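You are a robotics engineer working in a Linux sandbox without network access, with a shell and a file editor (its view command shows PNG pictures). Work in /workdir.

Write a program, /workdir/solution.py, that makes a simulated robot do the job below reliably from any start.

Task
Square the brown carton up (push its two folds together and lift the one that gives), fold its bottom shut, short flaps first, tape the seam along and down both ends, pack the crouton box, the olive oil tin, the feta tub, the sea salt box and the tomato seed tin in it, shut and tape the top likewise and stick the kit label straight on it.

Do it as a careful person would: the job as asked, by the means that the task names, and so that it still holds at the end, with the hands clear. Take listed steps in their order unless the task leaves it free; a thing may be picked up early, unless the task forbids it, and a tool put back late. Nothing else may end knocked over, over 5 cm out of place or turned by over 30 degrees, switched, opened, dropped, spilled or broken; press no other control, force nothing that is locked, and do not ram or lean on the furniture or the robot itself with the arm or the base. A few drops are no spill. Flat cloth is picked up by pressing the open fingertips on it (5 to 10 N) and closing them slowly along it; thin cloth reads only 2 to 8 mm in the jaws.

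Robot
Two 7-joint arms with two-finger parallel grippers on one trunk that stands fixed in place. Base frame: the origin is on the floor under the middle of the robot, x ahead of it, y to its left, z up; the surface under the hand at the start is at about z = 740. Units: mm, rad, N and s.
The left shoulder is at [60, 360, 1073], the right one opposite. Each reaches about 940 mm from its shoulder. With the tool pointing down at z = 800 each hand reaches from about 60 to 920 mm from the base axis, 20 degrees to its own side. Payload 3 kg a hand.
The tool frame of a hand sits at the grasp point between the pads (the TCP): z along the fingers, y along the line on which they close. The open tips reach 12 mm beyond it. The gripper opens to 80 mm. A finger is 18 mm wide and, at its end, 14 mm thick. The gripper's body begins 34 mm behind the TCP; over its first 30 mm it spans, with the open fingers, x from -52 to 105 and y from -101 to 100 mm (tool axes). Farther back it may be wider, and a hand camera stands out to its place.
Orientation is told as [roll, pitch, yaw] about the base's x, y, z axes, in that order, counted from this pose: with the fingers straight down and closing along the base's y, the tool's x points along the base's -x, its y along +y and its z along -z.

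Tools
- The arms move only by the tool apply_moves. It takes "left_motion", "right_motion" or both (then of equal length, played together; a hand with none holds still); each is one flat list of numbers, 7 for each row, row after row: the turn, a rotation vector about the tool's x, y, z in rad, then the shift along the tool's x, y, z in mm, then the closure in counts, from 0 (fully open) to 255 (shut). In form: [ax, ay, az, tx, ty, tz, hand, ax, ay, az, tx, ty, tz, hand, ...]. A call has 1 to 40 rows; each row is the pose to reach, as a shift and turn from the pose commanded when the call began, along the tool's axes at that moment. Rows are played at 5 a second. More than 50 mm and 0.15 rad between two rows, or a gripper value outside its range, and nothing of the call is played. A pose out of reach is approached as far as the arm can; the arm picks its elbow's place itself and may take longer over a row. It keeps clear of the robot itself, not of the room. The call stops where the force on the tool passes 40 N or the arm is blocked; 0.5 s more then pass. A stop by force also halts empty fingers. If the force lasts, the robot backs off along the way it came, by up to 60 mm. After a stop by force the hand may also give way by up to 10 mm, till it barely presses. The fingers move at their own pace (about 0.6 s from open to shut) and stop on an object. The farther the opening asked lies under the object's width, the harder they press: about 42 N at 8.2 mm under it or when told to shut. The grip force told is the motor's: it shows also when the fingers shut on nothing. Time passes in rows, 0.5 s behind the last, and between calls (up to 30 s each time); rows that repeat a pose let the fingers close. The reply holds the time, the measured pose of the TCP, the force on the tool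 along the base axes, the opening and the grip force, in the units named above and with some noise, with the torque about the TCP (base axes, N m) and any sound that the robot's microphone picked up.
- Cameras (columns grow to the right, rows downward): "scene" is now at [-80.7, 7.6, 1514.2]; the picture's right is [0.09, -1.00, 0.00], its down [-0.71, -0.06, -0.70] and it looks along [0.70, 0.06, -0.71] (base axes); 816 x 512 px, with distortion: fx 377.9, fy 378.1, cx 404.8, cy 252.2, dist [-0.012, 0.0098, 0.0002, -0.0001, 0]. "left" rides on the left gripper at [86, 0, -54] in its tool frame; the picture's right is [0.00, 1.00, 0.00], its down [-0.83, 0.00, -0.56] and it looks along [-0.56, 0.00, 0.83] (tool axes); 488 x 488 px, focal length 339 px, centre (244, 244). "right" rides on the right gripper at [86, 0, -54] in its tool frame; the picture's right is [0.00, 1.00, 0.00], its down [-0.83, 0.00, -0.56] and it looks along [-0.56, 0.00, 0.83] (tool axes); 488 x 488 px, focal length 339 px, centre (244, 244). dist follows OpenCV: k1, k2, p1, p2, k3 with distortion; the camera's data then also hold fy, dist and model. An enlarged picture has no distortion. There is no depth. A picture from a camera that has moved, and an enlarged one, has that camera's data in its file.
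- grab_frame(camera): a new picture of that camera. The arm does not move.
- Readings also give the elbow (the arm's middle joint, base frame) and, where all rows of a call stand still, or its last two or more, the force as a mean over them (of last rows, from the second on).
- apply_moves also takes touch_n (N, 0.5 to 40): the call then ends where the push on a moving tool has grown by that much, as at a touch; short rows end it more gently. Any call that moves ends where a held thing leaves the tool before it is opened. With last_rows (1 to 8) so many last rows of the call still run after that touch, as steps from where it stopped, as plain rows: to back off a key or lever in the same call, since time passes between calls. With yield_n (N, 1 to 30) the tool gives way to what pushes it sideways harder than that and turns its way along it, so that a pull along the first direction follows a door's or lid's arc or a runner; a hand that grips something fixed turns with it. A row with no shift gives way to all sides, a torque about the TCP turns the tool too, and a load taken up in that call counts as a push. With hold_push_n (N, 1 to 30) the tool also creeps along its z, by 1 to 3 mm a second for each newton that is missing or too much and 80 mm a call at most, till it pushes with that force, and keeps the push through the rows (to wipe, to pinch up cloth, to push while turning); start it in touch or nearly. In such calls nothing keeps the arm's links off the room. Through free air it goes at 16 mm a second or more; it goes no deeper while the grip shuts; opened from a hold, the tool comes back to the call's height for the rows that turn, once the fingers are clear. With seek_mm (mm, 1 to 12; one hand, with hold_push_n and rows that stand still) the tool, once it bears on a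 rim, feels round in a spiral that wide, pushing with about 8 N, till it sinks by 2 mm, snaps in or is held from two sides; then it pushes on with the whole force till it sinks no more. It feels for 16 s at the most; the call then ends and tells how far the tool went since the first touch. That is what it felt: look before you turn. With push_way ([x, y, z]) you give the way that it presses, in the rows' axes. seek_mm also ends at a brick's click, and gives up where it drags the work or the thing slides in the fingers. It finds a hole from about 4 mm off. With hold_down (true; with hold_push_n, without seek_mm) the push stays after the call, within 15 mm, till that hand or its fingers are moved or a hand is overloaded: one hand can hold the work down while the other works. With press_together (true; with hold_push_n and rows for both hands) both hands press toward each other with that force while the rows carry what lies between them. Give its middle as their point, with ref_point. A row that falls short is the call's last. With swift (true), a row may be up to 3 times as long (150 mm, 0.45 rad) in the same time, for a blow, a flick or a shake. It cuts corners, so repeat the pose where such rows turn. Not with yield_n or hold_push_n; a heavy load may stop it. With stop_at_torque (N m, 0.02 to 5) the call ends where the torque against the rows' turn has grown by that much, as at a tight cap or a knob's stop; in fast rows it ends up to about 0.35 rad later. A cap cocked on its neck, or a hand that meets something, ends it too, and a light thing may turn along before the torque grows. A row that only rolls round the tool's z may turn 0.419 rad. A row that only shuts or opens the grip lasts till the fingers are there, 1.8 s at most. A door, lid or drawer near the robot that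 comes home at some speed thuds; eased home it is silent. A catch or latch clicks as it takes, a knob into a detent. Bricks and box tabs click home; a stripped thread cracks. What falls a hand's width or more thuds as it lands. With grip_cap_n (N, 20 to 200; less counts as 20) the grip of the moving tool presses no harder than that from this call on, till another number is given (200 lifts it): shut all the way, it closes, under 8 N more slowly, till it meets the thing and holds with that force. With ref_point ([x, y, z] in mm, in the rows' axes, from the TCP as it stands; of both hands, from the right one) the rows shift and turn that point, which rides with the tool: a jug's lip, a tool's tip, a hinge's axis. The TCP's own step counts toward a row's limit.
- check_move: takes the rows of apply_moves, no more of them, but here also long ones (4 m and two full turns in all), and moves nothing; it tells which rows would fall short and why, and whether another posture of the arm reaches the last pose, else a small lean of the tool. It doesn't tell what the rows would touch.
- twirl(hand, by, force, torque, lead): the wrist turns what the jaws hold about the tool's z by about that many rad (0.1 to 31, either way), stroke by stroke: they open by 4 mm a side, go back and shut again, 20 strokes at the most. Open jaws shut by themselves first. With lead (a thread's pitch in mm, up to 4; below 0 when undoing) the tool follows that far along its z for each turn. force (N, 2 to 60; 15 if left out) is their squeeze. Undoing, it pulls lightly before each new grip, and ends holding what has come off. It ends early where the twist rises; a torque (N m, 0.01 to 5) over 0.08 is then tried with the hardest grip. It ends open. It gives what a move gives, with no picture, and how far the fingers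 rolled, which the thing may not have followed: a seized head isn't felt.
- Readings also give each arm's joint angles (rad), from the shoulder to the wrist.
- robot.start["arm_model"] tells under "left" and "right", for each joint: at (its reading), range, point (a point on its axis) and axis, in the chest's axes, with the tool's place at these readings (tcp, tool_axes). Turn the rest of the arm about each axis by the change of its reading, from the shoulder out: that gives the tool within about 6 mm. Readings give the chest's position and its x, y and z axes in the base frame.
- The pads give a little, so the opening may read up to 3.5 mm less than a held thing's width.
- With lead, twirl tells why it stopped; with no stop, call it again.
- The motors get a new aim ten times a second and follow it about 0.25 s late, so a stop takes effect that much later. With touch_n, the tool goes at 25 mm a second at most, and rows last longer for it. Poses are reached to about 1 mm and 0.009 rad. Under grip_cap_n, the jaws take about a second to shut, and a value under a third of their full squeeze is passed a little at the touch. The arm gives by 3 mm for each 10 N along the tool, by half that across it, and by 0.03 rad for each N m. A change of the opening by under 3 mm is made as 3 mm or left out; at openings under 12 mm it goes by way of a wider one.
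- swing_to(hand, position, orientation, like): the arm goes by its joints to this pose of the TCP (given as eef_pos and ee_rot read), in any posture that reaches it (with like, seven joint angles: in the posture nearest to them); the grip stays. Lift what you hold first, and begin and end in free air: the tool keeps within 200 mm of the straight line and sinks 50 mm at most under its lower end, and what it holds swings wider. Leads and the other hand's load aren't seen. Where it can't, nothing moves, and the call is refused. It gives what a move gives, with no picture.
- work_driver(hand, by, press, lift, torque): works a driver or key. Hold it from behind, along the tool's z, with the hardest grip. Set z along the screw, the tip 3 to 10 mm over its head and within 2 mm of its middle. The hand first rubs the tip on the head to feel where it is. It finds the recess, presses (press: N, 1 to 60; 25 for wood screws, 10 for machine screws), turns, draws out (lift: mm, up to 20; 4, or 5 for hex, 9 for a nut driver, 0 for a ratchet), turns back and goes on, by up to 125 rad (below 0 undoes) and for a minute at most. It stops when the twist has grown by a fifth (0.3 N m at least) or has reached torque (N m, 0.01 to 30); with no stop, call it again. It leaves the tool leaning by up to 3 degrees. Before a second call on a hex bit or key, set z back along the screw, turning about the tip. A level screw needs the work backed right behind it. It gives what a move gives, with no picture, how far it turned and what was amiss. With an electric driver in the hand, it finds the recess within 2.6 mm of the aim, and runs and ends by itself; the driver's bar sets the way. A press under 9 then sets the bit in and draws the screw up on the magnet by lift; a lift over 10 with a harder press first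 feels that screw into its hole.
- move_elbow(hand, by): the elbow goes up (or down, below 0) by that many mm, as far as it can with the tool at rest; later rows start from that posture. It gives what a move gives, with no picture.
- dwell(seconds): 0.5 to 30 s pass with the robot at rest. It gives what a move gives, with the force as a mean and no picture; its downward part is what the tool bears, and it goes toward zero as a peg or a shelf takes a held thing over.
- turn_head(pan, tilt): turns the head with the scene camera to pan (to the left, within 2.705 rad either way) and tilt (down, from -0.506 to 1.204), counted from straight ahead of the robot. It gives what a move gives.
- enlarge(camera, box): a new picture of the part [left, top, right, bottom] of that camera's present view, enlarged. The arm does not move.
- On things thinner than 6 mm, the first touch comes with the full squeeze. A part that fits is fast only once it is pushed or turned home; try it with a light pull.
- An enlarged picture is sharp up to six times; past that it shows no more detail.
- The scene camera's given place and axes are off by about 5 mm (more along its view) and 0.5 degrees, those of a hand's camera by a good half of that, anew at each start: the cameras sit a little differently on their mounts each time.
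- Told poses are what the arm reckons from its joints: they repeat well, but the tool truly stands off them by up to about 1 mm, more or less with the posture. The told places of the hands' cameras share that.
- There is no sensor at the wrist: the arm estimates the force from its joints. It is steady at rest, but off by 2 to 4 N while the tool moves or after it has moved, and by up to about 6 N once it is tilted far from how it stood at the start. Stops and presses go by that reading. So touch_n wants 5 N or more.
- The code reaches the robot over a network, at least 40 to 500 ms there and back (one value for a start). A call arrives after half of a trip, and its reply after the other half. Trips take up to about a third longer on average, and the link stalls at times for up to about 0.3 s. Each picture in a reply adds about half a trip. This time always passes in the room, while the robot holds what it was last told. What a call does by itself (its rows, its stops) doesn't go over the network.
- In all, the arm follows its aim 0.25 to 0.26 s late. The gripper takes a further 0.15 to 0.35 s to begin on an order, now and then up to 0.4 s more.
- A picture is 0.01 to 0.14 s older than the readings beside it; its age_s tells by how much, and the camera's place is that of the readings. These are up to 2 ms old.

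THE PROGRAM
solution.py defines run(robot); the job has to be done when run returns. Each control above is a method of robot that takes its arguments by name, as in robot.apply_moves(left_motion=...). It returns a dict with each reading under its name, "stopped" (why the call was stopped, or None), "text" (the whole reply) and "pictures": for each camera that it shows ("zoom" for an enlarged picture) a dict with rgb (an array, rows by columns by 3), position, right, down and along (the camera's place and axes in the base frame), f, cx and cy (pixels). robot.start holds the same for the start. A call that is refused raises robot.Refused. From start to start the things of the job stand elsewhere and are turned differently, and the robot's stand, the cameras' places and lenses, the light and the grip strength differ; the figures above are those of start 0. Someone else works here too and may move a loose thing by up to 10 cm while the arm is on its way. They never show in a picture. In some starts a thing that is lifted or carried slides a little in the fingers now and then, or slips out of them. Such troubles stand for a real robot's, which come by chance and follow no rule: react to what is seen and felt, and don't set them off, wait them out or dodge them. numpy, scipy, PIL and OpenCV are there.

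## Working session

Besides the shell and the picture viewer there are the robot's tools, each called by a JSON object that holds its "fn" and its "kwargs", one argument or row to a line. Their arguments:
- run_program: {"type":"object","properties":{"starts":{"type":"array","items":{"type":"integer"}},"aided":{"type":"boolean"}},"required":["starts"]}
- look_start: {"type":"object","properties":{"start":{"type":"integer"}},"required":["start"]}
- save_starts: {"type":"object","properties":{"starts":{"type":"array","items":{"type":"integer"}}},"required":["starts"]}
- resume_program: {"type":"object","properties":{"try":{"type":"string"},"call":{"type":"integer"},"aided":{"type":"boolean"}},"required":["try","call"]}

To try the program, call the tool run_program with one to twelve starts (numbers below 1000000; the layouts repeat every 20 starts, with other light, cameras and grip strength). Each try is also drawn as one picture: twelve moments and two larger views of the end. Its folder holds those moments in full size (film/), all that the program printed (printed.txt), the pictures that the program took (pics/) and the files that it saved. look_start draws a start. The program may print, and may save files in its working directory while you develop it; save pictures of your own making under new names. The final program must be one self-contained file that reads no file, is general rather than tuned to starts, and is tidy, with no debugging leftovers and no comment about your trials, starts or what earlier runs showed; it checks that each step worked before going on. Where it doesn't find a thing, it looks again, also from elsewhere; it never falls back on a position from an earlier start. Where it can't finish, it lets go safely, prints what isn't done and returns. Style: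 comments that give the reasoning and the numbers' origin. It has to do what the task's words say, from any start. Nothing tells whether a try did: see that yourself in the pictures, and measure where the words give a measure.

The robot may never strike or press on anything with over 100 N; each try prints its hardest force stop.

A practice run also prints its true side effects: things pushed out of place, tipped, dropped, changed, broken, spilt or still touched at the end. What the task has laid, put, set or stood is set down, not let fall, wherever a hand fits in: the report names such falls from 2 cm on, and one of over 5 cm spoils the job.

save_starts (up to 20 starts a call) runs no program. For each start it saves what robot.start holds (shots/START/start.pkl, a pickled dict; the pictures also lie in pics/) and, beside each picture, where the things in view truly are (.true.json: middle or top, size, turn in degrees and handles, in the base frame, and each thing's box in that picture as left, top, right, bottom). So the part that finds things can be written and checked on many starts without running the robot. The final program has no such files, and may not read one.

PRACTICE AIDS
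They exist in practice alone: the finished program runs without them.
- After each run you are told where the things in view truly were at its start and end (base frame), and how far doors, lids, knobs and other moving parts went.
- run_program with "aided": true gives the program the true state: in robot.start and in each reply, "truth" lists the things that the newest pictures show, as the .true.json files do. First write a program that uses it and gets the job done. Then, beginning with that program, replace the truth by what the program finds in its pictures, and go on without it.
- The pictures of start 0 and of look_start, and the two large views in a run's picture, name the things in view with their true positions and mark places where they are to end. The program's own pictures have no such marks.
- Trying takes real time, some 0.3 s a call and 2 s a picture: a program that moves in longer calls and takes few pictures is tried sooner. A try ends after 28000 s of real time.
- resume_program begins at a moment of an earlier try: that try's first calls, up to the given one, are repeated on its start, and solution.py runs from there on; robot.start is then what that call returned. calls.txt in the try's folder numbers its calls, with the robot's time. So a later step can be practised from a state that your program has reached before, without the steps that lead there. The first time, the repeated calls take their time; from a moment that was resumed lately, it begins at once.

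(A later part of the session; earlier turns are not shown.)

{"fn": "run_program", "kwargs": {
  "starts": [1,2,3,4,5,6,7,8,9,10,11,12],
  "aided": true
}}

```text
start 1: the program ran to its end; ended at 1490 s after 715 calls; force stops 0; side effects: kit salt was dropped, not set down; sea salt box was let fall 11 cm into its place; tomato seed tin was let fall 3 cm into its place; picture: runs/076_start1/film.png
truly, at the start (base frame, mm): brown carton middle [510.0, 135.0, 742.0], turned -79.0 degrees; crouton box middle [337.0, 300.0, 760.0], turned -90.0 degrees; brown carton inside top [467.0, 127.0, 828.0], turned -79.0 degrees; olive oil tin middle [407.0, 422.0, 756.0], turned 167.0 degrees; feta tub middle [436.0, 326.0, 758.0], turned 173.0 degrees; sea salt box middle [517.0, 467.0, 756.0], turned 128.0 degrees; tomato seed tin middle [409.0, -481.0, 751.0], turned 133.0 degrees; kit label middle [630.0, 371.0, 815.0], turned -110.0 degrees; brown carton back wall middle [543.0, -31.0, 752.0], turned to 178.0 degrees (shut 90.0, open 0.0); brown carton back bottom flap middle [451.0, -50.0, 752.0], turned to 0.0 degrees (shut 90.0, open 0.0); brown carton back top flap middle [635.0, -13.0, 752.0], turned to 0.0 degrees (shut 90.0, open 0.0); brown carton front bottom flap middle [418.0, 117.0, 742.0], turned to 0.0 degrees (shut 90.0, open 0.0); brown carton left wall middle [504.0, 170.0, 749.0], turned to 2.0 degrees (shut 90.0, open 0.0); brown carton front top flap middle [602.0, 153.0, 742.0], turned to 0.0 degrees (shut 90.0, open 0.0); brown carton left bottom flap middle [415.0, 152.0, 749.0], turned to 0.0 degrees (shut 90.0, open 0.0); brown carton left top flap middle [592.0, 187.0, 749.0], turned to 0.0 degrees (shut 90.0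, open 0.0)
truly, at the end (base frame, mm): brown carton middle [662.0, -13.0, 792.0], turned -66.0 degrees; sea salt box middle [516.0, 452.0, 756.0], turned 134.0 degrees; kit label middle [630.0, 371.0, 815.0], turned -110.0 degrees; green tape gun middle [473.0, -179.0, 789.0], turned -32.0 degrees; brown carton back top flap middle [543.0, -66.0, 843.0], turned to 90.2 degrees (shut 90.0, open 0.0); brown carton back wall middle [504.0, -84.0, 792.0], turned to 90.1 degrees (shut 90.0, open 0.0); brown carton left wall middle [534.0, 63.0, 792.0], turned to 89.9 degrees (shut 90.0, open 0.0); brown carton left top flap middle [551.0, 24.0, 839.0], turned to 90.0 degrees (shut 90.0, open 0.0); brown carton right top flap middle [615.0, -120.0, 839.0], turned to 90.0 degrees (shut 90.0, open 0.0); brown carton right wall middle [632.0, -160.0, 792.0], turned to 89.9 degrees (shut 90.0, open 0.0); brown carton front top flap middle [623.0, -31.0, 843.0], turned to 90.3 degrees (shut 90.0, open 0.0); label feeder middle [655.0, 362.0, 777.0], turned -110.0 degrees
truly, parts that move: brown carton back wall turns from 90 (shut) to 0 (open) degrees: 178 at the start, 45 to 178 on the way, 90.1 at the end; brown carton back bottom flap turns from 90 (shut) to 0 (open) degrees: 0 at the start, -0.6 to 90.3 on the way, 90 at the end; brown carton back top flap turns from 90 (shut) to 0 (open) degrees: 0 at the start, -0.1 to 90.3 on the way, 90.2 at the end; brown carton front bottom flap turns from 90 (shut) to 0 (open) degrees: 0 at the start, -0.2 to 90.3 on the way, 90 at the end; brown carton left wall turns from 90 (shut) to 0 (open) degrees: 2 at the start, 2 to 135 on the way, 89.9 at the end; brown carton front top flap turns from 90 (shut) to 0 (open) degrees: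 0 at the start, -1.8 to 90.3 on the way, 90.3 at the end; brown carton left bottom flap turns from 90 (shut) to 0 (open) degrees: 0 at the start, 0 to 98.8 on the way, 89.7 at the end; brown carton left top flap turns from 90 (shut) to 0 (open) degrees: 0 at the start, 0 to 98.1 on the way, 90 at the end
FAILED in tape_top call 714 Unfinished('cannot find the tape gun') ['attempt:1599', 'tape_top:2155', 'tape:2142', 'attempt:1599', 'put_gun_back:2039', 'take_gun:2017', 'find_again:1643', 'search:1636']
calls 715 refused 0 t 1486.8 wall 2346

start 2: the program ran to its end; ended at 1672 s after 905 calls; force stops 0; side effects: kit label is still touched; picture: runs/076_start2/film.png
truly, at the start (base frame, mm): crouton box middle [381.0, 219.0, 760.0], turned -172.0 degrees; brown carton inside top [424.0, 55.0, 828.0], turned -90.0 degrees; olive oil tin middle [372.0, 395.0, 756.0], turned -105.0 degrees; feta tub middle [470.0, 442.0, 758.0], turned 61.0 degrees; sea salt box middle [500.0, 321.0, 756.0], turned -105.0 degrees; tomato seed tin middle [444.0, -480.0, 751.0], turned -121.0 degrees; kit label middle [604.0, 300.0, 815.0], turned -90.0 degrees; brown carton back wall middle [469.0, -115.0, 752.0], turned to 178.0 degrees (shut 90.0, open 0.0); brown carton back top flap middle [563.0, -115.0, 752.0], turned to 0.0 degrees (shut 90.0, open 0.0); brown carton back bottom flap middle [375.0, -115.0, 752.0], turned to 0.0 degrees (shut 90.0, open 0.0); brown carton left wall middle [469.0, 90.0, 749.0], turned to 2.0 degrees (shut 90.0, open 0.0); brown carton front top flap middle [563.0, 55.0, 742.0], turned to 0.0 degrees (shut 90.0, open 0.0); brown carton left top flap middle [559.0, 90.0, 749.0], turned to 0.0 degrees (shut 90.0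, open 0.0); brown carton front bottom flap middle [375.0, 55.0, 742.0], turned to 0.0 degrees (shut 90.0, open 0.0); brown carton left bottom flap middle [379.0, 90.0, 749.0], turned to 0.0 degrees (shut 90.0, open 0.0); label feeder middle [630.0, 300.0, 777.0], turned -90.0 degrees
truly, at the end (base frame, mm): brown carton middle [573.0, 178.0, 792.0], turned -73.0 degrees; kit label middle [464.0, 106.0, 1119.0], turned -162.0 degrees; brown carton back top flap middle [448.0, 139.0, 843.0], turned to 90.1 degrees (shut 90.0, open 0.0); brown carton front top flap middle [532.0, 165.0, 843.0], turned to 90.1 degrees (shut 90.0, open 0.0); brown carton right top flap middle [513.0, 77.0, 839.0], turned to 89.9 degrees (shut 90.0, open 0.0); brown carton left top flap middle [467.0, 227.0, 839.0], turned to 89.9 degrees (shut 90.0, open 0.0); planter pot middle [469.0, -645.0, 769.0], turned -90.0 degrees; brown carton back wall middle [407.0, 126.0, 793.0], turned to 90.1 degrees (shut 90.0, open 0.0); planter pot middle [469.0, -731.0, 769.0], turned -90.0 degrees; chive seedling middle [594.0, -658.0, 794.0], turned -90.0 degrees; brown carton right wall middle [526.0, 35.0, 792.0], turned to 89.9 degrees (shut 90.0, open 0.0); brown carton left wall middle [454.0, 268.0, 792.0], turned to 89.9 degrees (shut 90.0, open 0.0); green tape gun middle [498.0, -357.0, 769.0], turned 2.0 degrees; basil seedling middle [594.0, -730.0, 791.0], turned -90.0 degrees; brown carton back bottom flap middle [448.0, 139.0, 742.0], turned to 90.0 degrees (shut 90.0, open 0.0); planter pot middle [469.0, -817.0, 769.0], turned -90.0 degrees
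truly, parts that move: brown carton back wall turns from 90 (shut) to 0 (open) degrees: 178 at the start, 45 to 178 on the way, 90.1 at the end; brown carton back top flap turns from 90 (shut) to 0 (open) degrees: 0 at the start, 0 to 90.3 on the way, 90.1 at the end; brown carton back bottom flap turns from 90 (shut) to 0 (open) degrees: 0 at the start, -0.2 to 90.3 on the way, 90 at the end; brown carton left wall turns from 90 (shut) to 0 (open) degrees: 2 at the start, 2 to 135 on the way, 89.9 at the end; brown carton front top flap turns from 90 (shut) to 0 (open) degrees: 0 at the start, -1 to 90.3 on the way, 90.1 at the end; brown carton left top flap turns from 90 (shut) to 0 (open) degrees: 0 at the start, 0 to 98.1 on the way, 89.9 at the end; brown carton front bottom flap turns from 90 (shut) to 0 (open) degrees: 0 at the start, -0.4 to 90.3 on the way, 90 at the end; brown carton left bottom flap turns from 90 (shut) to 0 (open) degrees: 0 at the start, 0 to 97.5 on the way, 89.7 at the end
FAILED in stick_label call 890 Unfinished("stopped in row 4 (left hand): the force on the tool changed by as much as was asked; the commanded pose now lies on the row's line, as far along as the tool got") ['attempt:1599', 'stick_label:2358', 'attempt:1604']
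calls 891 refused 14 t 1671.7 wall 2735

start 3: the program ran to its end; ended at 1224 s after 660 calls; force stops 0; side effects: kit label is still touched; picture: runs/076_start3/film.png
truly, at the start (base frame, mm): brown carton middle [474.0, 64.0, 742.0], turned -72.0 degrees; crouton box middle [367.0, 305.0, 760.0], turned 94.0 degrees; brown carton inside top [432.0, 50.0, 828.0], turned -72.0 degrees; olive oil tin middle [340.0, 504.0, 756.0], turned 75.0 degrees; feta tub middle [682.0, 144.0, 758.0], turned -105.0 degrees; sea salt box middle [514.0, 451.0, 756.0], turned 94.0 degrees; tomato seed tin middle [341.0, -470.0, 751.0], turned -102.0 degrees; kit label middle [624.0, 312.0, 815.0], turned -86.0 degrees; brown carton back wall middle [528.0, -97.0, 752.0], turned to 178.0 degrees (shut 90.0, open 0.0); brown carton back bottom flap middle [439.0, -126.0, 752.0], turned to 0.0 degrees (shut 90.0, open 0.0); brown carton back top flap middle [617.0, -67.0, 752.0], turned to 0.0 degrees (shut 90.0, open 0.0); brown carton front bottom flap middle [385.0, 35.0, 742.0], turned to 0.0 degrees (shut 90.0, open 0.0); brown carton left wall middle [463.0, 98.0, 749.0], turned to 2.0 degrees (shut 90.0, open 0.0); brown carton left bottom flap middle [378.0, 69.0, 749.0], turned to 0.0 degrees (shut 90.0, open 0.0); label feeder middle [650.0, 314.0, 777.0], turned -86.0 degrees; brown carton front top flap middle [563.0, 94.0, 742.0], turned to 0.0 degrees (shut 90.0, open 0.0)
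truly, at the end (base frame, mm): brown carton middle [551.0, 199.0, 792.0], turned -66.0 degrees; kit label middle [448.0, 120.0, 1122.0], turned -156.0 degrees; brown carton back top flap middle [432.0, 146.0, 843.0], turned to 90.1 degrees (shut 90.0, open 0.0); brown carton front top flap middle [512.0, 181.0, 843.0], turned to 90.1 degrees (shut 90.0, open 0.0); brown carton right top flap middle [503.0, 92.0, 839.0], turned to 89.9 degrees (shut 90.0, open 0.0); planter pot middle [469.0, -595.0, 769.0], turned -90.0 degrees; brown carton left top flap middle [440.0, 236.0, 839.0], turned to 89.9 degrees (shut 90.0, open 0.0); planter pot middle [469.0, -681.0, 769.0], turned -90.0 degrees; brown carton back wall middle [392.0, 129.0, 793.0], turned to 90.1 degrees (shut 90.0, open 0.0); chive seedling middle [594.0, -608.0, 794.0], turned -90.0 degrees; brown carton right wall middle [521.0, 52.0, 792.0], turned to 89.9 degrees (shut 90.0, open 0.0); basil seedling middle [594.0, -680.0, 791.0], turned -90.0 degrees; brown carton left wall middle [422.0, 275.0, 792.0], turned to 89.9 degrees (shut 90.0, open 0.0); planter pot middle [469.0, -767.0, 769.0], turned -90.0 degrees; purple basil seedling middle [594.0, -752.0, 791.0], turned -90.0 degrees; brown carton back bottom flap middle [432.0, 146.0, 742.0], turned to 90.0 degrees (shut 90.0, open 0.0)
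truly, parts that move: brown carton back wall turns from 90 (shut) to 0 (open) degrees: 178 at the start, 45 to 178 on the way, 90.1 at the end; brown carton back bottom flap turns from 90 (shut) to 0 (open) degrees: 0 at the start, -0.3 to 90.3 on the way, 90 at the end; brown carton back top flap turns from 90 (shut) to 0 (open) degrees: 0 at the start, -0.2 to 90.3 on the way, 90.1 at the end; brown carton front bottom flap turns from 90 (shut) to 0 (open) degrees: 0 at the start, -0.4 to 90.3 on the way, 90 at the end; brown carton left wall turns from 90 (shut) to 0 (open) degrees: 2 at the start, 2 to 135 on the way, 89.9 at the end; brown carton left bottom flap turns from 90 (shut) to 0 (open) degrees: 0 at the start, 0 to 98 on the way, 89.7 at the end; brown carton front top flap turns from 90 (shut) to 0 (open) degrees: 0 at the start, -1.3 to 90.3 on the way, 90.1 at the end; brown carton right bottom flap turns from 90 (shut) to 0 (open) degrees: -0 at the start, -0.2 to 101.8 on the way, 89.7 at the end
FAILED in stick_label call 643 Unfinished("stopped in row 4 (left hand): the force on the tool changed by as much as was asked; the commanded pose now lies on the row's line, as far along as the tool got") ['attempt:1599', 'stick_label:2358', 'attempt:1604']
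calls 644 refused 16 t 1223.6 wall 2174

start 4: the program did not end by itself; ended at 20 s after 24 calls; force stops 0; side effects: none; picture: runs/076_start4/film.png
truly, at the start (base frame, mm): crouton box middle [308.0, 208.0, 760.0], turned 171.0 degrees; brown carton inside top [374.0, 5.0, 828.0], turned -90.0 degrees; olive oil tin middle [323.0, 390.0, 756.0], turned 52.0 degrees; feta tub middle [449.0, 220.0, 758.0], turned -157.0 degrees; sea salt box middle [461.0, 337.0, 756.0], turned -136.0 degrees; tomato seed tin middle [303.0, -574.0, 751.0], turned -4.0 degrees; kit label middle [554.0, 250.0, 815.0], turned -90.0 degrees; leaflet middle [793.0, -110.0, 873.0], turned -90.0 degrees; brown carton back top flap middle [513.0, -165.0, 752.0], turned to 0.0 degrees (shut 90.0, open 0.0); label feeder middle [580.0, 250.0, 777.0], turned -90.0 degrees; brown carton back wall middle [419.0, -165.0, 752.0], turned to 178.0 degrees (shut 90.0, open 0.0); brown carton front top flap middle [513.0, 5.0, 742.0], turned to 0.0 degrees (shut 90.0, open 0.0); brown carton left top flap middle [509.0, 40.0, 749.0], turned to 0.0 degrees (shut 90.0, open 0.0); brown carton left wall middle [419.0, 40.0, 749.0], turned to 2.0 degrees (shut 90.0, open 0.0); green tape gun middle [448.0, -406.0, 769.0], turned 2.0 degrees; brown carton back bottom flap middle [325.0, -165.0, 752.0], turned to 0.0 degrees (shut 90.0, open 0.0)
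truly, at the end (base frame, mm): crouton box middle [308.0, 208.0, 760.0], turned 171.0 degrees; brown carton inside top [374.0, 5.0, 828.0], turned -90.0 degrees; olive oil tin middle [323.0, 390.0, 756.0], turned 52.0 degrees; feta tub middle [449.0, 220.0, 758.0], turned -157.0 degrees; sea salt box middle [461.0, 337.0, 756.0], turned -136.0 degrees; tomato seed tin middle [303.0, -574.0, 751.0], turned -4.0 degrees; kit label middle [554.0, 250.0, 815.0], turned -90.0 degrees; label feeder middle [580.0, 250.0, 777.0], turned -90.0 degrees; brown carton back top flap middle [513.0, -165.0, 752.0], turned to 0.0 degrees (shut 90.0, open 0.0); leaflet middle [793.0, -110.0, 873.0], turned -90.0 degrees; brown carton back wall middle [419.0, -165.0, 752.0], turned to 178.0 degrees (shut 90.0, open 0.0); brown carton left top flap middle [509.0, 40.0, 749.0], turned to 0.0 degrees (shut 90.0, open 0.0); green tape gun middle [448.0, -406.0, 769.0], turned 2.0 degrees; brown carton front top flap middle [513.0, 5.0, 742.0], turned to 0.0 degrees (shut 90.0, open 0.0); brown carton left wall middle [419.0, 40.0, 749.0], turned to 2.0 degrees (shut 90.0, open 0.0); brown carton back bottom flap middle [325.0, -165.0, 752.0], turned to 0.0 degrees (shut 90.0, open 0.0)
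truly, parts that move: brown carton back top flap turns from 90 (shut) to 0 (open) degrees: 0 at the start, 0 to 0 on the way, 0 at the end; brown carton back wall turns from 90 (shut) to 0 (open) degrees: 178 at the start, 178 to 178 on the way, 178 at the end; brown carton front top flap turns from 90 (shut) to 0 (open) degrees: 0 at the start, 0 to 0 on the way, 0 at the end; brown carton left top flap turns from 90 (shut) to 0 (open) degrees: 0 at the start, 0 to 0 on the way, 0 at the end; brown carton left wall turns from 90 (shut) to 0 (open) degrees: 2 at the start, 2 to 2 on the way, 2 at the end; brown carton back bottom flap turns from 90 (shut) to 0 (open) degrees: 0 at the start, 0 to 0 on the way, 0 at the end; brown carton right wall turns from 90 (shut) to 0 (open) degrees: 2 at the start, 2 to 2 on the way, 2 at the end; brown carton right top flap turns from 90 (shut) to 0 (open) degrees: -0 at the start, -0 to -0 on the way, -0 at the end

start 5: the program ran to its end; ended at 1553 s after 663 calls; force stops 0; side effects: kit label is still touched; picture: runs/076_start5/film.png
truly, at the start (base frame, mm): brown carton middle [441.0, 158.0, 742.0], turned -83.0 degrees; crouton box middle [444.0, 377.0, 760.0], turned -10.0 degrees; brown carton inside top [396.0, 153.0, 828.0], turned -83.0 degrees; olive oil tin middle [410.0, 487.0, 756.0], turned -56.0 degrees; feta tub middle [586.0, 334.0, 758.0], turned 7.0 degrees; sea salt box middle [511.0, 492.0, 756.0], turned 11.0 degrees; tomato seed tin middle [452.0, -438.0, 751.0], turned -84.0 degrees; kit label middle [633.0, 450.0, 815.0], turned -90.0 degrees; brown carton back wall middle [460.0, -11.0, 752.0], turned to 178.0 degrees (shut 90.0, open 0.0); brown carton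 back top flap middle [553.0, 0.0, 752.0], turned to 0.0 degrees (shut 90.0, open 0.0); label feeder middle [659.0, 451.0, 777.0], turned -90.0 degrees; brown carton back bottom flap middle [367.0, -22.0, 752.0], turned to 0.0 degrees (shut 90.0, open 0.0); brown carton front top flap middle [534.0, 169.0, 742.0], turned to 0.0 degrees (shut 90.0, open 0.0); brown carton left wall middle [437.0, 193.0, 749.0], turned to 2.0 degrees (shut 90.0, open 0.0); brown carton left top flap middle [526.0, 203.0, 749.0], turned to 0.0 degrees (shut 90.0, open 0.0); brown carton front bottom flap middle [348.0, 147.0, 742.0], turned to 0.0 degrees (shut 90.0, open 0.0)
truly, at the end (base frame, mm): brown carton middle [594.0, 306.0, 792.0], turned -82.0 degrees; kit label middle [473.0, 258.0, 1120.0], turned -172.0 degrees; brown carton back top flap middle [465.0, 288.0, 843.0], turned to 90.1 degrees (shut 90.0, open 0.0); brown carton front top flap middle [551.0, 300.0, 843.0], turned to 90.1 degrees (shut 90.0, open 0.0); brown carton right top flap middle [519.0, 216.0, 839.0], turned to 89.8 degrees (shut 90.0, open 0.0); brown carton left top flap middle [497.0, 372.0, 839.0], turned to 89.8 degrees (shut 90.0, open 0.0); planter pot middle [519.0, -545.0, 769.0], turned -90.0 degrees; planter pot middle [519.0, -631.0, 769.0], turned -90.0 degrees; brown carton back wall middle [422.0, 282.0, 793.0], turned to 90.1 degrees (shut 90.0, open 0.0); planter pot middle [519.0, -717.0, 769.0], turned -90.0 degrees; brown carton right wall middle [525.0, 173.0, 792.0], turned to 89.9 degrees (shut 90.0, open 0.0); brown carton left wall middle [491.0, 415.0, 792.0], turned to 89.9 degrees (shut 90.0, open 0.0); chive seedling middle [644.0, -558.0, 794.0], turned -90.0 degrees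; basil seedling middle [644.0, -630.0, 791.0], turned -90.0 degrees; brown carton back bottom flap middle [465.0, 288.0, 742.0], turned to 89.9 degrees (shut 90.0, open 0.0); purple basil seedling middle [644.0, -702.0, 791.0], turned -90.0 degrees
truly, parts that move: brown carton back wall turns from 90 (shut) to 0 (open) degrees: 178 at the start, 45 to 178 on the way, 90.1 at the end; brown carton back top flap turns from 90 (shut) to 0 (open) degrees: 0 at the start, 0 to 90.3 on the way, 90.1 at the end; brown carton back bottom flap turns from 90 (shut) to 0 (open) degrees: 0 at the start, -0.6 to 90.3 on the way, 89.9 at the end; brown carton front top flap turns from 90 (shut) to 0 (open) degrees: 0 at the start, -1.8 to 90.3 on the way, 90.1 at the end; brown carton left wall turns from 90 (shut) to 0 (open) degrees: 2 at the start, 2 to 135 on the way, 89.9 at the end; brown carton left top flap turns from 90 (shut) to 0 (open) degrees: 0 at the start, 0 to 99.9 on the way, 89.8 at the end; brown carton front bottom flap turns from 90 (shut) to 0 (open) degrees: 0 at the start, -0.1 to 90.3 on the way, 90 at the end; brown carton left bottom flap turns from 90 (shut) to 0 (open) degrees: 0 at the start, 0 to 99.4 on the way, 89.7 at the end
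FAILED in stick_label call 662 Unfinished("stopped in row 3 (left hand): the force on the tool changed by as much as was asked; the commanded pose now lies on the row's line, as far along as the tool got") ['attempt:1599', 'stick_label:2358', 'attempt:1604']
calls 663 refused 0 t 1551.5 wall 2466

start 6: the program did not end by itself; ended at 24 s after 24 calls; force stops 0; side effects: none; picture: runs/076_start6/film.png
truly, at the start (base frame, mm): brown carton middle [439.0, 71.0, 742.0], turned -76.0 degrees; crouton box middle [488.0, 268.0, 760.0], turned 18.0 degrees; brown carton inside top [395.0, 61.0, 828.0], turned -76.0 degrees; olive oil tin middle [455.0, 385.0, 756.0], turned 98.0 degrees; feta tub middle [560.0, 428.0, 758.0], turned 161.0 degrees; sea salt box middle [661.0, 156.0, 756.0], turned -101.0 degrees; tomato seed tin middle [422.0, -479.0, 751.0], turned -116.0 degrees; kit label middle [695.0, 320.0, 815.0], turned -115.0 degrees; brown carton back top flap middle [570.0, -72.0, 752.0], turned to 0.0 degrees (shut 90.0, open 0.0); brown carton back wall middle [478.0, -94.0, 752.0], turned to 178.0 degrees (shut 90.0, open 0.0); brown carton back bottom flap middle [387.0, -116.0, 752.0], turned to 0.0 degrees (shut 90.0, open 0.0); brown carton front top flap middle [530.0, 93.0, 742.0], turned to 0.0 degrees (shut 90.0, open 0.0); green tape gun middle [564.0, -299.0, 769.0], turned -20.0 degrees; brown carton left top flap middle [518.0, 126.0, 749.0], turned to 0.0 degrees (shut 90.0, open 0.0); brown carton left wall middle [430.0, 105.0, 749.0], turned to 2.0 degrees (shut 90.0, open 0.0); folded green t-shirt middle [516.0, 635.0, 771.0], turned -89.0 degrees
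truly, at the end (base frame, mm): crouton box middle [488.0, 268.0, 760.0], turned 18.0 degrees; brown carton inside top [395.0, 61.0, 828.0], turned -76.0 degrees; olive oil tin middle [455.0, 385.0, 756.0], turned 98.0 degrees; feta tub middle [560.0, 428.0, 758.0], turned 161.0 degrees; sea salt box middle [661.0, 156.0, 756.0], turned -101.0 degrees; tomato seed tin middle [422.0, -479.0, 751.0], turned -116.0 degrees; kit label middle [695.0, 320.0, 815.0], turned -115.0 degrees; green tape gun middle [564.0, -299.0, 769.0], turned -20.0 degrees; brown carton left top flap middle [518.0, 126.0, 749.0], turned to 0.0 degrees (shut 90.0, open 0.0); brown carton back top flap middle [570.0, -72.0, 752.0], turned to 0.0 degrees (shut 90.0, open 0.0); brown carton back wall middle [478.0, -94.0, 752.0], turned to 178.0 degrees (shut 90.0, open 0.0); brown carton front top flap middle [530.0, 93.0, 742.0], turned to 0.0 degrees (shut 90.0, open 0.0); label feeder middle [719.0, 309.0, 777.0], turned -115.0 degrees; brown carton left wall middle [430.0, 105.0, 749.0], turned to 2.0 degrees (shut 90.0, open 0.0); brown carton right bottom flap middle [399.0, -149.0, 745.0], turned to -0.0 degrees (shut 90.0, open 0.0); brown carton back bottom flap middle [387.0, -116.0, 752.0], turned to 0.0 degrees (shut 90.0, open 0.0)
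truly, parts that move: brown carton back top flap turns from 90 (shut) to 0 (open) degrees: 0 at the start, 0 to 0 on the way, 0 at the end; brown carton back wall turns from 90 (shut) to 0 (open) degrees: 178 at the start, 178 to 178 on the way, 178 at the end; brown carton back bottom flap turns from 90 (shut) to 0 (open) degrees: 0 at the start, 0 to 0 on the way, 0 at the end; brown carton front top flap turns from 90 (shut) to 0 (open) degrees: 0 at the start, 0 to 0 on the way, 0 at the end; brown carton left top flap turns from 90 (shut) to 0 (open) degrees: 0 at the start, 0 to 0 on the way, 0 at the end; brown carton left wall turns from 90 (shut) to 0 (open) degrees: 2 at the start, 2 to 2 on the way, 2 at the end; brown carton right bottom flap turns from 90 (shut) to 0 (open) degrees: -0 at the start, -0 to -0 on the way, -0 at the end; brown carton right wall turns from 90 (shut) to 0 (open) degrees: 2 at the start, 2 to 2 on the way, 2 at the end

start 7: the program did not end by itself; ended at 23 s after 24 calls; force stops 0; side effects: none; picture: runs/076_start7/film.png
truly, at the start (base frame, mm): brown carton middle [460.0, 118.0, 742.0], turned -65.0 degrees; crouton box middle [435.0, 322.0, 760.0], turned 87.0 degrees; brown carton inside top [420.0, 99.0, 828.0], turned -65.0 degrees; olive oil tin middle [555.0, 365.0, 756.0], turned 139.0 degrees; feta tub middle [640.0, 493.0, 758.0], turned -170.0 degrees; sea salt box middle [410.0, 568.0, 756.0], turned 32.0 degrees; tomato seed tin middle [560.0, -419.0, 751.0], turned 141.0 degrees; kit label middle [695.0, 339.0, 815.0], turned -71.0 degrees; brown carton back wall middle [532.0, -36.0, 752.0], turned to 178.0 degrees (shut 90.0, open 0.0); brown carton back top flap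 middle [617.0, 4.0, 752.0], turned to 0.0 degrees (shut 90.0, open 0.0); brown carton back bottom flap middle [448.0, -76.0, 752.0], turned to 0.0 degrees (shut 90.0, open 0.0); green tape gun middle [562.0, -214.0, 769.0], turned -11.0 degrees; brown carton front top flap middle [545.0, 158.0, 742.0], turned to 0.0 degrees (shut 90.0, open 0.0); brown carton left wall middle [445.0, 149.0, 749.0], turned to 2.0 degrees (shut 90.0, open 0.0); brown carton front bottom flap middle [375.0, 78.0, 742.0], turned to 0.0 degrees (shut 90.0, open 0.0); brown carton left top flap middle [526.0, 188.0, 749.0], turned to 0.0 degrees (shut 90.0, open 0.0)
truly, at the end (base frame, mm): crouton box middle [435.0, 322.0, 760.0], turned 87.0 degrees; brown carton inside top [420.0, 99.0, 828.0], turned -65.0 degrees; olive oil tin middle [555.0, 365.0, 756.0], turned 139.0 degrees; feta tub middle [640.0, 493.0, 758.0], turned -170.0 degrees; sea salt box middle [410.0, 568.0, 756.0], turned 32.0 degrees; tomato seed tin middle [560.0, -419.0, 751.0], turned 141.0 degrees; kit label middle [695.0, 339.0, 815.0], turned -71.0 degrees; green tape gun middle [562.0, -214.0, 769.0], turned -11.0 degrees; brown carton left top flap middle [526.0, 188.0, 749.0], turned to 0.0 degrees (shut 90.0, open 0.0); brown carton front top flap middle [545.0, 158.0, 742.0], turned to 0.0 degrees (shut 90.0, open 0.0); brown carton left wall middle [445.0, 149.0, 749.0], turned to 2.0 degrees (shut 90.0, open 0.0); brown carton right bottom flap middle [466.0, -106.0, 745.0], turned to -0.0 degrees (shut 90.0, open 0.0); brown carton back wall middle [532.0, -36.0, 752.0], turned to 178.0 degrees (shut 90.0, open 0.0); brown carton back bottom flap middle [448.0, -76.0, 752.0], turned to 0.0 degrees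 (shut 90.0, open 0.0); label feeder middle [719.0, 347.0, 777.0], turned -71.0 degrees; brown carton back top flap middle [617.0, 4.0, 752.0], turned to 0.0 degrees (shut 90.0, open 0.0)
truly, parts that move: brown carton back wall turns from 90 (shut) to 0 (open) degrees: 178 at the start, 178 to 178 on the way, 178 at the end; brown carton back top flap turns from 90 (shut) to 0 (open) degrees: 0 at the start, 0 to 0 on the way, 0 at the end; brown carton back bottom flap turns from 90 (shut) to 0 (open) degrees: 0 at the start, 0 to 0 on the way, 0 at the end; brown carton front top flap turns from 90 (shut) to 0 (open) degrees: 0 at the start, 0 to 0 on the way, 0 at the end; brown carton left wall turns from 90 (shut) to 0 (open) degrees: 2 at the start, 2 to 2 on the way, 2 at the end; brown carton front bottom flap turns from 90 (shut) to 0 (open) degrees: 0 at the start, 0 to 0 on the way, 0 at the end; brown carton left top flap turns from 90 (shut) to 0 (open) degrees: 0 at the start, 0 to 0 on the way, 0 at the end; brown carton left bottom flap turns from 90 (shut) to 0 (open) degrees: 0 at the start, 0 to 0 on the way, 0 at the end

start 8: the program ran to its end; ended at 1371 s after 708 calls; force stops 0; side effects: kit label is still touched; picture: runs/076_start8/film.png
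truly, at the start (base frame, mm): crouton box middle [461.0, 245.0, 760.0], turned 66.0 degrees; brown carton inside top [485.0, 23.0, 828.0], turned -89.0 degrees; olive oil tin middle [567.0, 353.0, 756.0], turned -102.0 degrees; feta tub middle [562.0, 242.0, 758.0], turned 115.0 degrees; sea salt box middle [752.0, 124.0, 756.0], turned -23.0 degrees; tomato seed tin middle [453.0, -524.0, 751.0], turned 164.0 degrees; kit label middle [698.0, 310.0, 815.0], turned -94.0 degrees; label feeder middle [724.0, 308.0, 777.0], turned -94.0 degrees; brown carton back top flap middle [627.0, -144.0, 752.0], turned to 0.0 degrees (shut 90.0, open 0.0); brown carton back wall middle [533.0, -146.0, 752.0], turned to 178.0 degrees (shut 90.0, open 0.0); folded green t-shirt middle [566.0, 635.0, 771.0], turned -89.0 degrees; brown carton front top flap middle [623.0, 26.0, 742.0], turned to 0.0 degrees (shut 90.0, open 0.0); brown carton back bottom flap middle [439.0, -148.0, 752.0], turned to 0.0 degrees (shut 90.0, open 0.0); brown carton left top flap middle [619.0, 61.0, 749.0], turned to 0.0 degrees (shut 90.0, open 0.0); folded green t-shirt middle [569.0, 640.0, 750.0], turned -91.0 degrees; brown carton left wall middle [529.0, 59.0, 749.0], turned to 2.0 degrees (shut 90.0, open 0.0)
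truly, at the end (base frame, mm): brown carton middle [606.0, 149.0, 792.0], turned -70.0 degrees; kit label middle [500.0, 77.0, 1127.0], turned -160.0 degrees; brown carton back top flap middle [483.0, 105.0, 843.0], turned to 90.1 degrees (shut 90.0, open 0.0); brown carton front top flap middle [565.0, 135.0, 843.0], turned to 90.1 degrees (shut 90.0, open 0.0); brown carton right top flap middle [551.0, 46.0, 839.0], turned to 89.9 degrees (shut 90.0, open 0.0); brown carton left top flap middle [497.0, 194.0, 839.0], turned to 89.9 degrees (shut 90.0, open 0.0); brown carton back wall middle [442.0, 90.0, 793.0], turned to 90.0 degrees (shut 90.0, open 0.0); planter pot middle [569.0, -645.0, 769.0], turned -90.0 degrees; brown carton right wall middle [565.0, 5.0, 792.0], turned to 90.0 degrees (shut 90.0, open 0.0); brown carton left wall middle [482.0, 234.0, 792.0], turned to 90.0 degrees (shut 90.0, open 0.0); planter pot middle [569.0, -731.0, 769.0], turned -90.0 degrees; brown carton back bottom flap middle [483.0, 105.0, 742.0], turned to 90.0 degrees (shut 90.0, open 0.0); green tape gun middle [595.0, -391.0, 769.0], turned -7.0 degrees
truly, parts that move: brown carton back top flap turns from 90 (shut) to 0 (open) degrees: 0 at the start, 0 to 90.3 on the way, 90.1 at the end; brown carton back wall turns from 90 (shut) to 0 (open) degrees: 178 at the start, 45 to 178 on the way, 90 at the end; brown carton front top flap turns from 90 (shut) to 0 (open) degrees: 0 at the start, -1.1 to 90.3 on the way, 90.1 at the end; brown carton back bottom flap turns from 90 (shut) to 0 (open) degrees: 0 at the start, -0.6 to 90.3 on the way, 90 at the end; brown carton left top flap turns from 90 (shut) to 0 (open) degrees: 0 at the start, 0 to 98.9 on the way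, 89.9 at the end; brown carton left wall turns from 90 (shut) to 0 (open) degrees: 2 at the start, 2 to 135 on the way, 90 at the end; brown carton right bottom flap turns from 90 (shut) to 0 (open) degrees: -0 at the start, -0 to 101.1 on the way, 89.7 at the end; brown carton right wall turns from 90 (shut) to 0 (open) degrees: 2 at the start, 2 to 135 on the way, 90 at the end
FAILED in stick_label call 707 Unfinished("stopped in row 6 (left hand): the force on the tool changed by as much as was asked; the commanded pose now lies on the row's line, as far along as the tool got") ['attempt:1599', 'stick_label:2358', 'attempt:1604']
calls 708 refused 0 t 1371.0 wall 2312

start 9: the program ran to its end; ended at 1377 s after 758 calls; force stops 0; side effects: kit label is still touched; picture: runs/076_start9/film.png
truly, at the start (base frame, mm): brown carton middle [529.0, 152.0, 742.0], turned -73.0 degrees; crouton box middle [418.0, 368.0, 760.0], turned -11.0 degrees; brown carton inside top [487.0, 139.0, 828.0], turned -73.0 degrees; olive oil tin middle [629.0, 536.0, 756.0], turned -41.0 degrees; feta tub middle [414.0, 465.0, 758.0], turned -56.0 degrees; sea salt box middle [588.0, 373.0, 756.0], turned 86.0 degrees; tomato seed tin middle [461.0, -409.0, 751.0], turned 2.0 degrees; kit label middle [720.0, 395.0, 815.0], turned -126.0 degrees; brown carton back bottom flap middle [489.0, -38.0, 752.0], turned to 0.0 degrees (shut 90.0, open 0.0); brown carton back wall middle [579.0, -11.0, 752.0], turned to 178.0 degrees (shut 90.0, open 0.0); green tape gun middle [537.0, -224.0, 769.0], turned 23.0 degrees; brown carton front bottom flap middle [439.0, 125.0, 742.0], turned to 0.0 degrees (shut 90.0, open 0.0); brown carton back top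 flap middle [668.0, 17.0, 752.0], turned to 0.0 degrees (shut 90.0, open 0.0); brown carton left bottom flap middle [433.0, 159.0, 749.0], turned to 0.0 degrees (shut 90.0, open 0.0); brown carton left wall middle [519.0, 185.0, 749.0], turned to 2.0 degrees (shut 90.0, open 0.0); brown carton left top flap middle [605.0, 212.0, 749.0], turned to 0.0 degrees (shut 90.0, open 0.0)
truly, at the end (base frame, mm): brown carton middle [591.0, 367.0, 792.0], turned -72.0 degrees; kit label middle [484.0, 288.0, 1117.0], turned -161.0 degrees; brown carton back top flap middle [467.0, 326.0, 843.0], turned to 90.1 degrees (shut 90.0, open 0.0); brown carton front top flap middle [550.0, 353.0, 843.0], turned to 90.1 degrees (shut 90.0, open 0.0); brown carton right top flap middle [533.0, 265.0, 839.0], turned to 89.9 degrees (shut 90.0, open 0.0); brown carton left top flap middle [483.0, 414.0, 839.0], turned to 89.9 degrees (shut 90.0, open 0.0); planter pot middle [519.0, -545.0, 769.0], turned -90.0 degrees; planter pot middle [519.0, -631.0, 769.0], turned -90.0 degrees; brown carton back wall middle [426.0, 312.0, 793.0], turned to 90.1 degrees (shut 90.0, open 0.0); brown carton right wall middle [546.0, 224.0, 792.0], turned to 89.9 degrees (shut 90.0, open 0.0); planter pot middle [519.0, -717.0, 769.0], turned -90.0 degrees; brown carton left wall middle [470.0, 455.0, 792.0], turned to 89.9 degrees (shut 90.0, open 0.0); chive seedling middle [644.0, -558.0, 794.0], turned -90.0 degrees; basil seedling middle [644.0, -630.0, 791.0], turned -90.0 degrees; brown carton back bottom flap middle [467.0, 326.0, 742.0], turned to 89.9 degrees (shut 90.0, open 0.0); purple basil seedling middle [644.0, -702.0, 791.0], turned -90.0 degrees
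truly, parts that move: brown carton back bottom flap turns from 90 (shut) to 0 (open) degrees: 0 at the start, -0.3 to 90.3 on the way, 89.9 at the end; brown carton back wall turns from 90 (shut) to 0 (open) degrees: 178 at the start, 45 to 178 on the way, 90.1 at the end; brown carton front bottom flap turns from 90 (shut) to 0 (open) degrees: 0 at the start, -0.1 to 90.3 on the way, 90 at the end; brown carton back top flap turns from 90 (shut) to 0 (open) degrees: 0 at the start, 0 to 90.3 on the way, 90.1 at the end; brown carton left bottom flap turns from 90 (shut) to 0 (open) degrees: 0 at the start, -0.4 to 99.7 on the way, 89.7 at the end; brown carton left wall turns from 90 (shut) to 0 (open) degrees: 2 at the start, 2 to 135 on the way, 89.9 at the end; brown carton left top flap turns from 90 (shut) to 0 (open) degrees: 0 at the start, 0 to 100.7 on the way, 89.9 at the end; brown carton front top flap turns from 90 (shut) to 0 (open) degrees: 0 at the start, -1.5 to 90.3 on the way, 90.1 at the end
FAILED in stick_label call 756 Unfinished("stopped in row 3 (left hand): the force on the tool changed by as much as was asked; the commanded pose now lies on the row's line, as far along as the tool got") ['attempt:1599', 'stick_label:2358', 'attempt:1604']
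calls 757 refused 1 t 1376.6 wall 2346

start 10: the program ran to its end; ended at 121 s after 68 calls; force stops 0; side effects: none; picture: runs/076_start10/film.png
truly, at the start (base frame, mm): brown carton middle [741.0, -154.0, 742.0], turned -90.0 degrees; crouton box middle [746.0, 221.0, 760.0], turned -165.0 degrees; brown carton inside top [696.0, -155.0, 828.0], turned -90.0 degrees; olive oil tin middle [519.0, 145.0, 756.0], turned -6.0 degrees; feta tub middle [544.0, -26.0, 758.0], turned -50.0 degrees; sea salt box middle [631.0, 261.0, 756.0], turned 43.0 degrees; tomato seed tin middle [497.0, -309.0, 751.0], turned 132.0 degrees; kit label middle [774.0, 77.0, 815.0], turned -104.0 degrees; brown carton back bottom flap middle [648.0, -325.0, 752.0], turned to 0.0 degrees (shut 90.0, open 0.0); brown carton right bottom flap middle [652.0, -360.0, 745.0], turned to -0.0 degrees (shut 90.0, open 0.0); brown carton front bottom flap middle [647.0, -155.0, 742.0], turned to 0.0 degrees (shut 90.0, open 0.0); brown carton left bottom flap middle [651.0, -120.0, 749.0], turned to 0.0 degrees (shut 90.0, open 0.0); folded green t-shirt middle [616.0, 435.0, 771.0], turned -89.0 degrees; brown carton back wall middle [742.0, -324.0, 752.0], turned to 178.0 degrees (shut 90.0, open 0.0); label feeder middle [799.0, 71.0, 777.0], turned -104.0 degrees; folded green t-shirt middle [619.0, 440.0, 750.0], turned -91.0 degrees
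truly, at the end (base frame, mm): brown carton middle [741.0, -154.0, 742.0], turned -90.0 degrees; crouton box middle [746.0, 221.0, 760.0], turned -165.0 degrees; brown carton inside top [696.0, -155.0, 828.0], turned -90.0 degrees; olive oil tin middle [519.0, 145.0, 756.0], turned -6.0 degrees; feta tub middle [519.0, 248.0, 758.0], turned -50.0 degrees; sea salt box middle [631.0, 261.0, 756.0], turned 43.0 degrees; tomato seed tin middle [522.0, -510.0, 751.0], turned -108.0 degrees; kit label middle [774.0, 77.0, 815.0], turned -104.0 degrees; folded green t-shirt middle [616.0, 435.0, 771.0], turned -89.0 degrees; green tape gun middle [712.0, -498.0, 769.0], turned -21.0 degrees; brown carton right bottom flap middle [652.0, -360.0, 745.0], turned to -0.0 degrees (shut 90.0, open 0.0); folded green t-shirt middle [619.0, 440.0, 750.0], turned -91.0 degrees; brown carton back bottom flap middle [648.0, -325.0, 752.0], turned to 0.0 degrees (shut 90.0, open 0.0); brown carton back wall middle [742.0, -324.0, 752.0], turned to 178.0 degrees (shut 90.0, open 0.0)
truly, parts that move: brown carton back bottom flap turns from 90 (shut) to 0 (open) degrees: 0 at the start, 0 to 0 on the way, 0 at the end; brown carton right bottom flap turns from 90 (shut) to 0 (open) degrees: -0 at the start, -0 to -0 on the way, -0 at the end; brown carton front bottom flap turns from 90 (shut) to 0 (open) degrees: 0 at the start, 0 to 0 on the way, 0 at the end; brown carton left bottom flap turns from 90 (shut) to 0 (open) degrees: 0 at the start, 0 to 0 on the way, 0 at the end; brown carton back wall turns from 90 (shut) to 0 (open) degrees: 178 at the start, 178 to 178 on the way, 178 at the end; brown carton left wall turns from 90 (shut) to 0 (open) degrees: 2 at the start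, 2 to 2 on the way, 2 at the end; brown carton left top flap turns from 90 (shut) to 0 (open) degrees: 0 at the start, 0 to 0 on the way, 0 at the end; brown carton front top flap turns from 90 (shut) to 0 (open) degrees: 0 at the start, 0 to 0 on the way, 0 at the end
FAILED in square_up call 67 Unfinished('no posture of the left arm fits') ['attempt:1604']
calls 68 refused 0 t 104.3 wall 653

start 11: the program ran to its end; ended at 245 s after 127 calls; force stops 0; side effects: none; picture: runs/076_start11/film.png
truly, at the start (base frame, mm): brown carton middle [419.0, 105.0, 742.0], turned -90.0 degrees; crouton box middle [413.0, 291.0, 760.0], turned 168.0 degrees; brown carton inside top [374.0, 105.0, 828.0], turned -90.0 degrees; olive oil tin middle [321.0, 483.0, 756.0], turned -131.0 degrees; feta tub middle [496.0, 473.0, 758.0], turned -54.0 degrees; sea salt box middle [609.0, 171.0, 756.0], turned 27.0 degrees; tomato seed tin middle [381.0, -463.0, 751.0], turned 57.0 degrees; kit label middle [554.0, 350.0, 815.0], turned -90.0 degrees; label feeder middle [580.0, 350.0, 777.0], turned -90.0 degrees; leaflet middle [793.0, -10.0, 873.0], turned -90.0 degrees; folded green t-shirt middle [416.0, 685.0, 771.0], turned -89.0 degrees; folded green t-shirt middle [419.0, 689.0, 750.0], turned -91.0 degrees; brown carton back top flap middle [513.0, -65.0, 752.0], turned to 0.0 degrees (shut 90.0, open 0.0); brown carton front top flap middle [513.0, 105.0, 742.0], turned to 0.0 degrees (shut 90.0, open 0.0); brown carton left top flap middle [509.0, 140.0, 749.0], turned to 0.0 degrees (shut 90.0, open 0.0); brown carton left wall middle [419.0, 140.0, 749.0], turned to 2.0 degrees (shut 90.0, open 0.0)
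truly, at the end (base frame, mm): brown carton middle [517.0, -32.0, 876.0], turned -106.0 degrees; crouton box middle [413.0, 291.0, 760.0], turned 168.0 degrees; olive oil tin middle [321.0, 483.0, 756.0], turned -131.0 degrees; feta tub middle [496.0, 473.0, 758.0], turned -54.0 degrees; sea salt box middle [609.0, 171.0, 756.0], turned 27.0 degrees; tomato seed tin middle [381.0, -463.0, 751.0], turned 57.0 degrees; kit label middle [554.0, 350.0, 815.0], turned -90.0 degrees; brown carton right bottom flap middle [570.0, -161.0, 966.0], turned to 1.5 degrees (shut 90.0, open 0.0); brown carton front bottom flap middle [517.0, -32.0, 970.0], turned to 0.0 degrees (shut 90.0, open 0.0); brown carton right wall middle [570.0, -162.0, 876.0], turned to 97.4 degrees (shut 90.0, open 0.0); green tape gun middle [448.0, -306.0, 769.0], turned 2.0 degrees; brown carton left bottom flap middle [635.0, 73.0, 966.0], turned to 0.0 degrees (shut 90.0, open 0.0); brown carton right top flap middle [570.0, -162.0, 787.0], turned to -0.0 degrees (shut 90.0, open 0.0); brown carton front top flap middle [517.0, -32.0, 783.0], turned to 0.5 degrees (shut 90.0, open 0.0); brown carton left wall middle [635.0, 73.0, 876.0], turned to 97.4 degrees (shut 90.0, open 0.0); label feeder middle [580.0, 350.0, 777.0], turned -90.0 degrees
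truly, parts that move: brown carton back top flap turns from 90 (shut) to 0 (open) degrees: 0 at the start, 0 to 0 on the way, 0 at the end; brown carton front top flap turns from 90 (shut) to 0 (open) degrees: 0 at the start, 0 to 0.5 on the way, 0.5 at the end; brown carton left top flap turns from 90 (shut) to 0 (open) degrees: 0 at the start, -1.3 to 0 on the way, -1.3 at the end; brown carton left wall turns from 90 (shut) to 0 (open) degrees: 2 at the start, 2 to 135 on the way, 97.4 at the end; brown carton left bottom flap turns from 90 (shut) to 0 (open) degrees: 0 at the start, 0 to 0 on the way, 0 at the end; brown carton right wall turns from 90 (shut) to 0 (open) degrees: 2 at the start, 2 to 135 on the way, 97.4 at the end; brown carton right top flap turns from 90 (shut) to 0 (open) degrees: -0 at the start, -0 to -0 on the way, -0 at the end; brown carton back wall turns from 90 (shut) to 0 (open) degrees: 178 at the start, 45 to 178 on the way, 82.6 at the end
FAILED in square_up call 126 Unfinished('cannot find the flat carton') ['attempt:1599', 'square_up:1886', 'look:1652', 'find_again:1643', 'search:1636']
calls 127 refused 0 t 242.6 wall 777

start 12: the program ran to its end; ended at 805 s after 466 calls; force stops 0; side effects: none; picture: runs/076_start12/film.png
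truly, at the start (base frame, mm): brown carton middle [619.0, 55.0, 742.0], turned -90.0 degrees; crouton box middle [534.0, 260.0, 760.0], turned 0.0 degrees; brown carton inside top [574.0, 55.0, 828.0], turned -90.0 degrees; olive oil tin middle [655.0, 313.0, 756.0], turned -93.0 degrees; feta tub middle [575.0, 447.0, 758.0], turned -165.0 degrees; sea salt box middle [730.0, 203.0, 756.0], turned -1.0 degrees; tomato seed tin middle [470.0, -521.0, 751.0], turned 21.0 degrees; kit label middle [754.0, 300.0, 815.0], turned -90.0 degrees; brown carton back wall middle [619.0, -115.0, 752.0], turned to 178.0 degrees (shut 90.0, open 0.0); brown carton back top flap middle [713.0, -115.0, 752.0], turned to 0.0 degrees (shut 90.0, open 0.0); brown carton back bottom flap middle [525.0, -115.0, 752.0], turned to 0.0 degrees (shut 90.0, open 0.0); brown carton right bottom flap middle [529.0, -150.0, 745.0], turned to -0.0 degrees (shut 90.0, open 0.0); green tape gun middle [648.0, -356.0, 769.0], turned 2.0 degrees; brown carton front top flap middle [713.0, 55.0, 742.0], turned to 0.0 degrees (shut 90.0, open 0.0); brown carton left wall middle [619.0, 90.0, 749.0], turned to 2.0 degrees (shut 90.0, open 0.0); brown carton front bottom flap middle [525.0, 55.0, 742.0], turned to 0.0 degrees (shut 90.0, open 0.0)
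truly, at the end (base frame, mm): brown carton middle [688.0, 16.0, 792.0], turned -65.0 degrees; crouton box middle [595.0, 73.0, 767.0], turned 25.0 degrees; olive oil tin middle [673.0, -90.0, 763.0], turned -155.0 degrees; feta tub middle [633.0, -7.0, 762.0], turned -155.0 degrees; sea salt box middle [655.0, 206.0, 756.0], turned 0.0 degrees; tomato seed tin middle [470.0, -521.0, 751.0], turned 21.0 degrees; kit label middle [754.0, 300.0, 815.0], turned -90.0 degrees; brown carton left top flap middle [558.0, 91.0, 882.0], turned to 0.0 degrees (shut 90.0, open 0.0); brown carton left wall middle [558.0, 91.0, 792.0], turned to 90.0 degrees (shut 90.0, open 0.0); label feeder middle [780.0, 300.0, 777.0], turned -90.0 degrees; brown carton front top flap middle [688.0, 16.0, 886.0], turned to -0.0 degrees (shut 90.0, open 0.0); brown carton front bottom flap middle [649.0, -2.0, 742.0], turned to 90.1 degrees (shut 90.0, open 0.0); brown carton back top flap middle [531.0, -56.0, 886.0], turned to 1.2 degrees (shut 90.0, open 0.0); brown carton back bottom flap middle [569.0, -38.0, 742.0], turned to 90.2 degrees (shut 90.0, open 0.0); brown carton back wall middle [530.0, -56.0, 792.0], turned to 90.0 degrees (shut 90.0, open 0.0); brown carton right top flap middle [660.0, -130.0, 882.0], turned to -0.0 degrees (shut 90.0, open 0.0)
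truly, parts that move: brown carton back wall turns from 90 (shut) to 0 (open) degrees: 178 at the start, 45 to 178 on the way, 90 at the end; brown carton back top flap turns from 90 (shut) to 0 (open) degrees: 0 at the start, 0 to 2 on the way, 1.2 at the end; brown carton back bottom flap turns from 90 (shut) to 0 (open) degrees: 0 at the start, -0.5 to 90.3 on the way, 90.2 at the end; brown carton right bottom flap turns from 90 (shut) to 0 (open) degrees: -0 at the start, -0.1 to 102.1 on the way, 89.9 at the end; brown carton front top flap turns from 90 (shut) to 0 (open) degrees: 0 at the start, -1.4 to 2 on the way, -0 at the end; brown carton left wall turns from 90 (shut) to 0 (open) degrees: 2 at the start, 2 to 135 on the way, 90 at the end; brown carton front bottom flap turns from 90 (shut) to 0 (open) degrees: 0 at the start, -0.2 to 90.3 on the way, 90.1 at the end; brown carton left bottom flap turns from 90 (shut) to 0 (open) degrees: 0 at the start, 0 to 99.5 on the way, 89.9 at the end
FAILED in pack call 465 Unfinished('cannot pick up the sea salt box') ['attempt:1599', 'pack:2278', 'attempt:1599', 'put_in:2263', 'pick:1814']
calls 466 refused 0 t 804.7 wall 1466
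```

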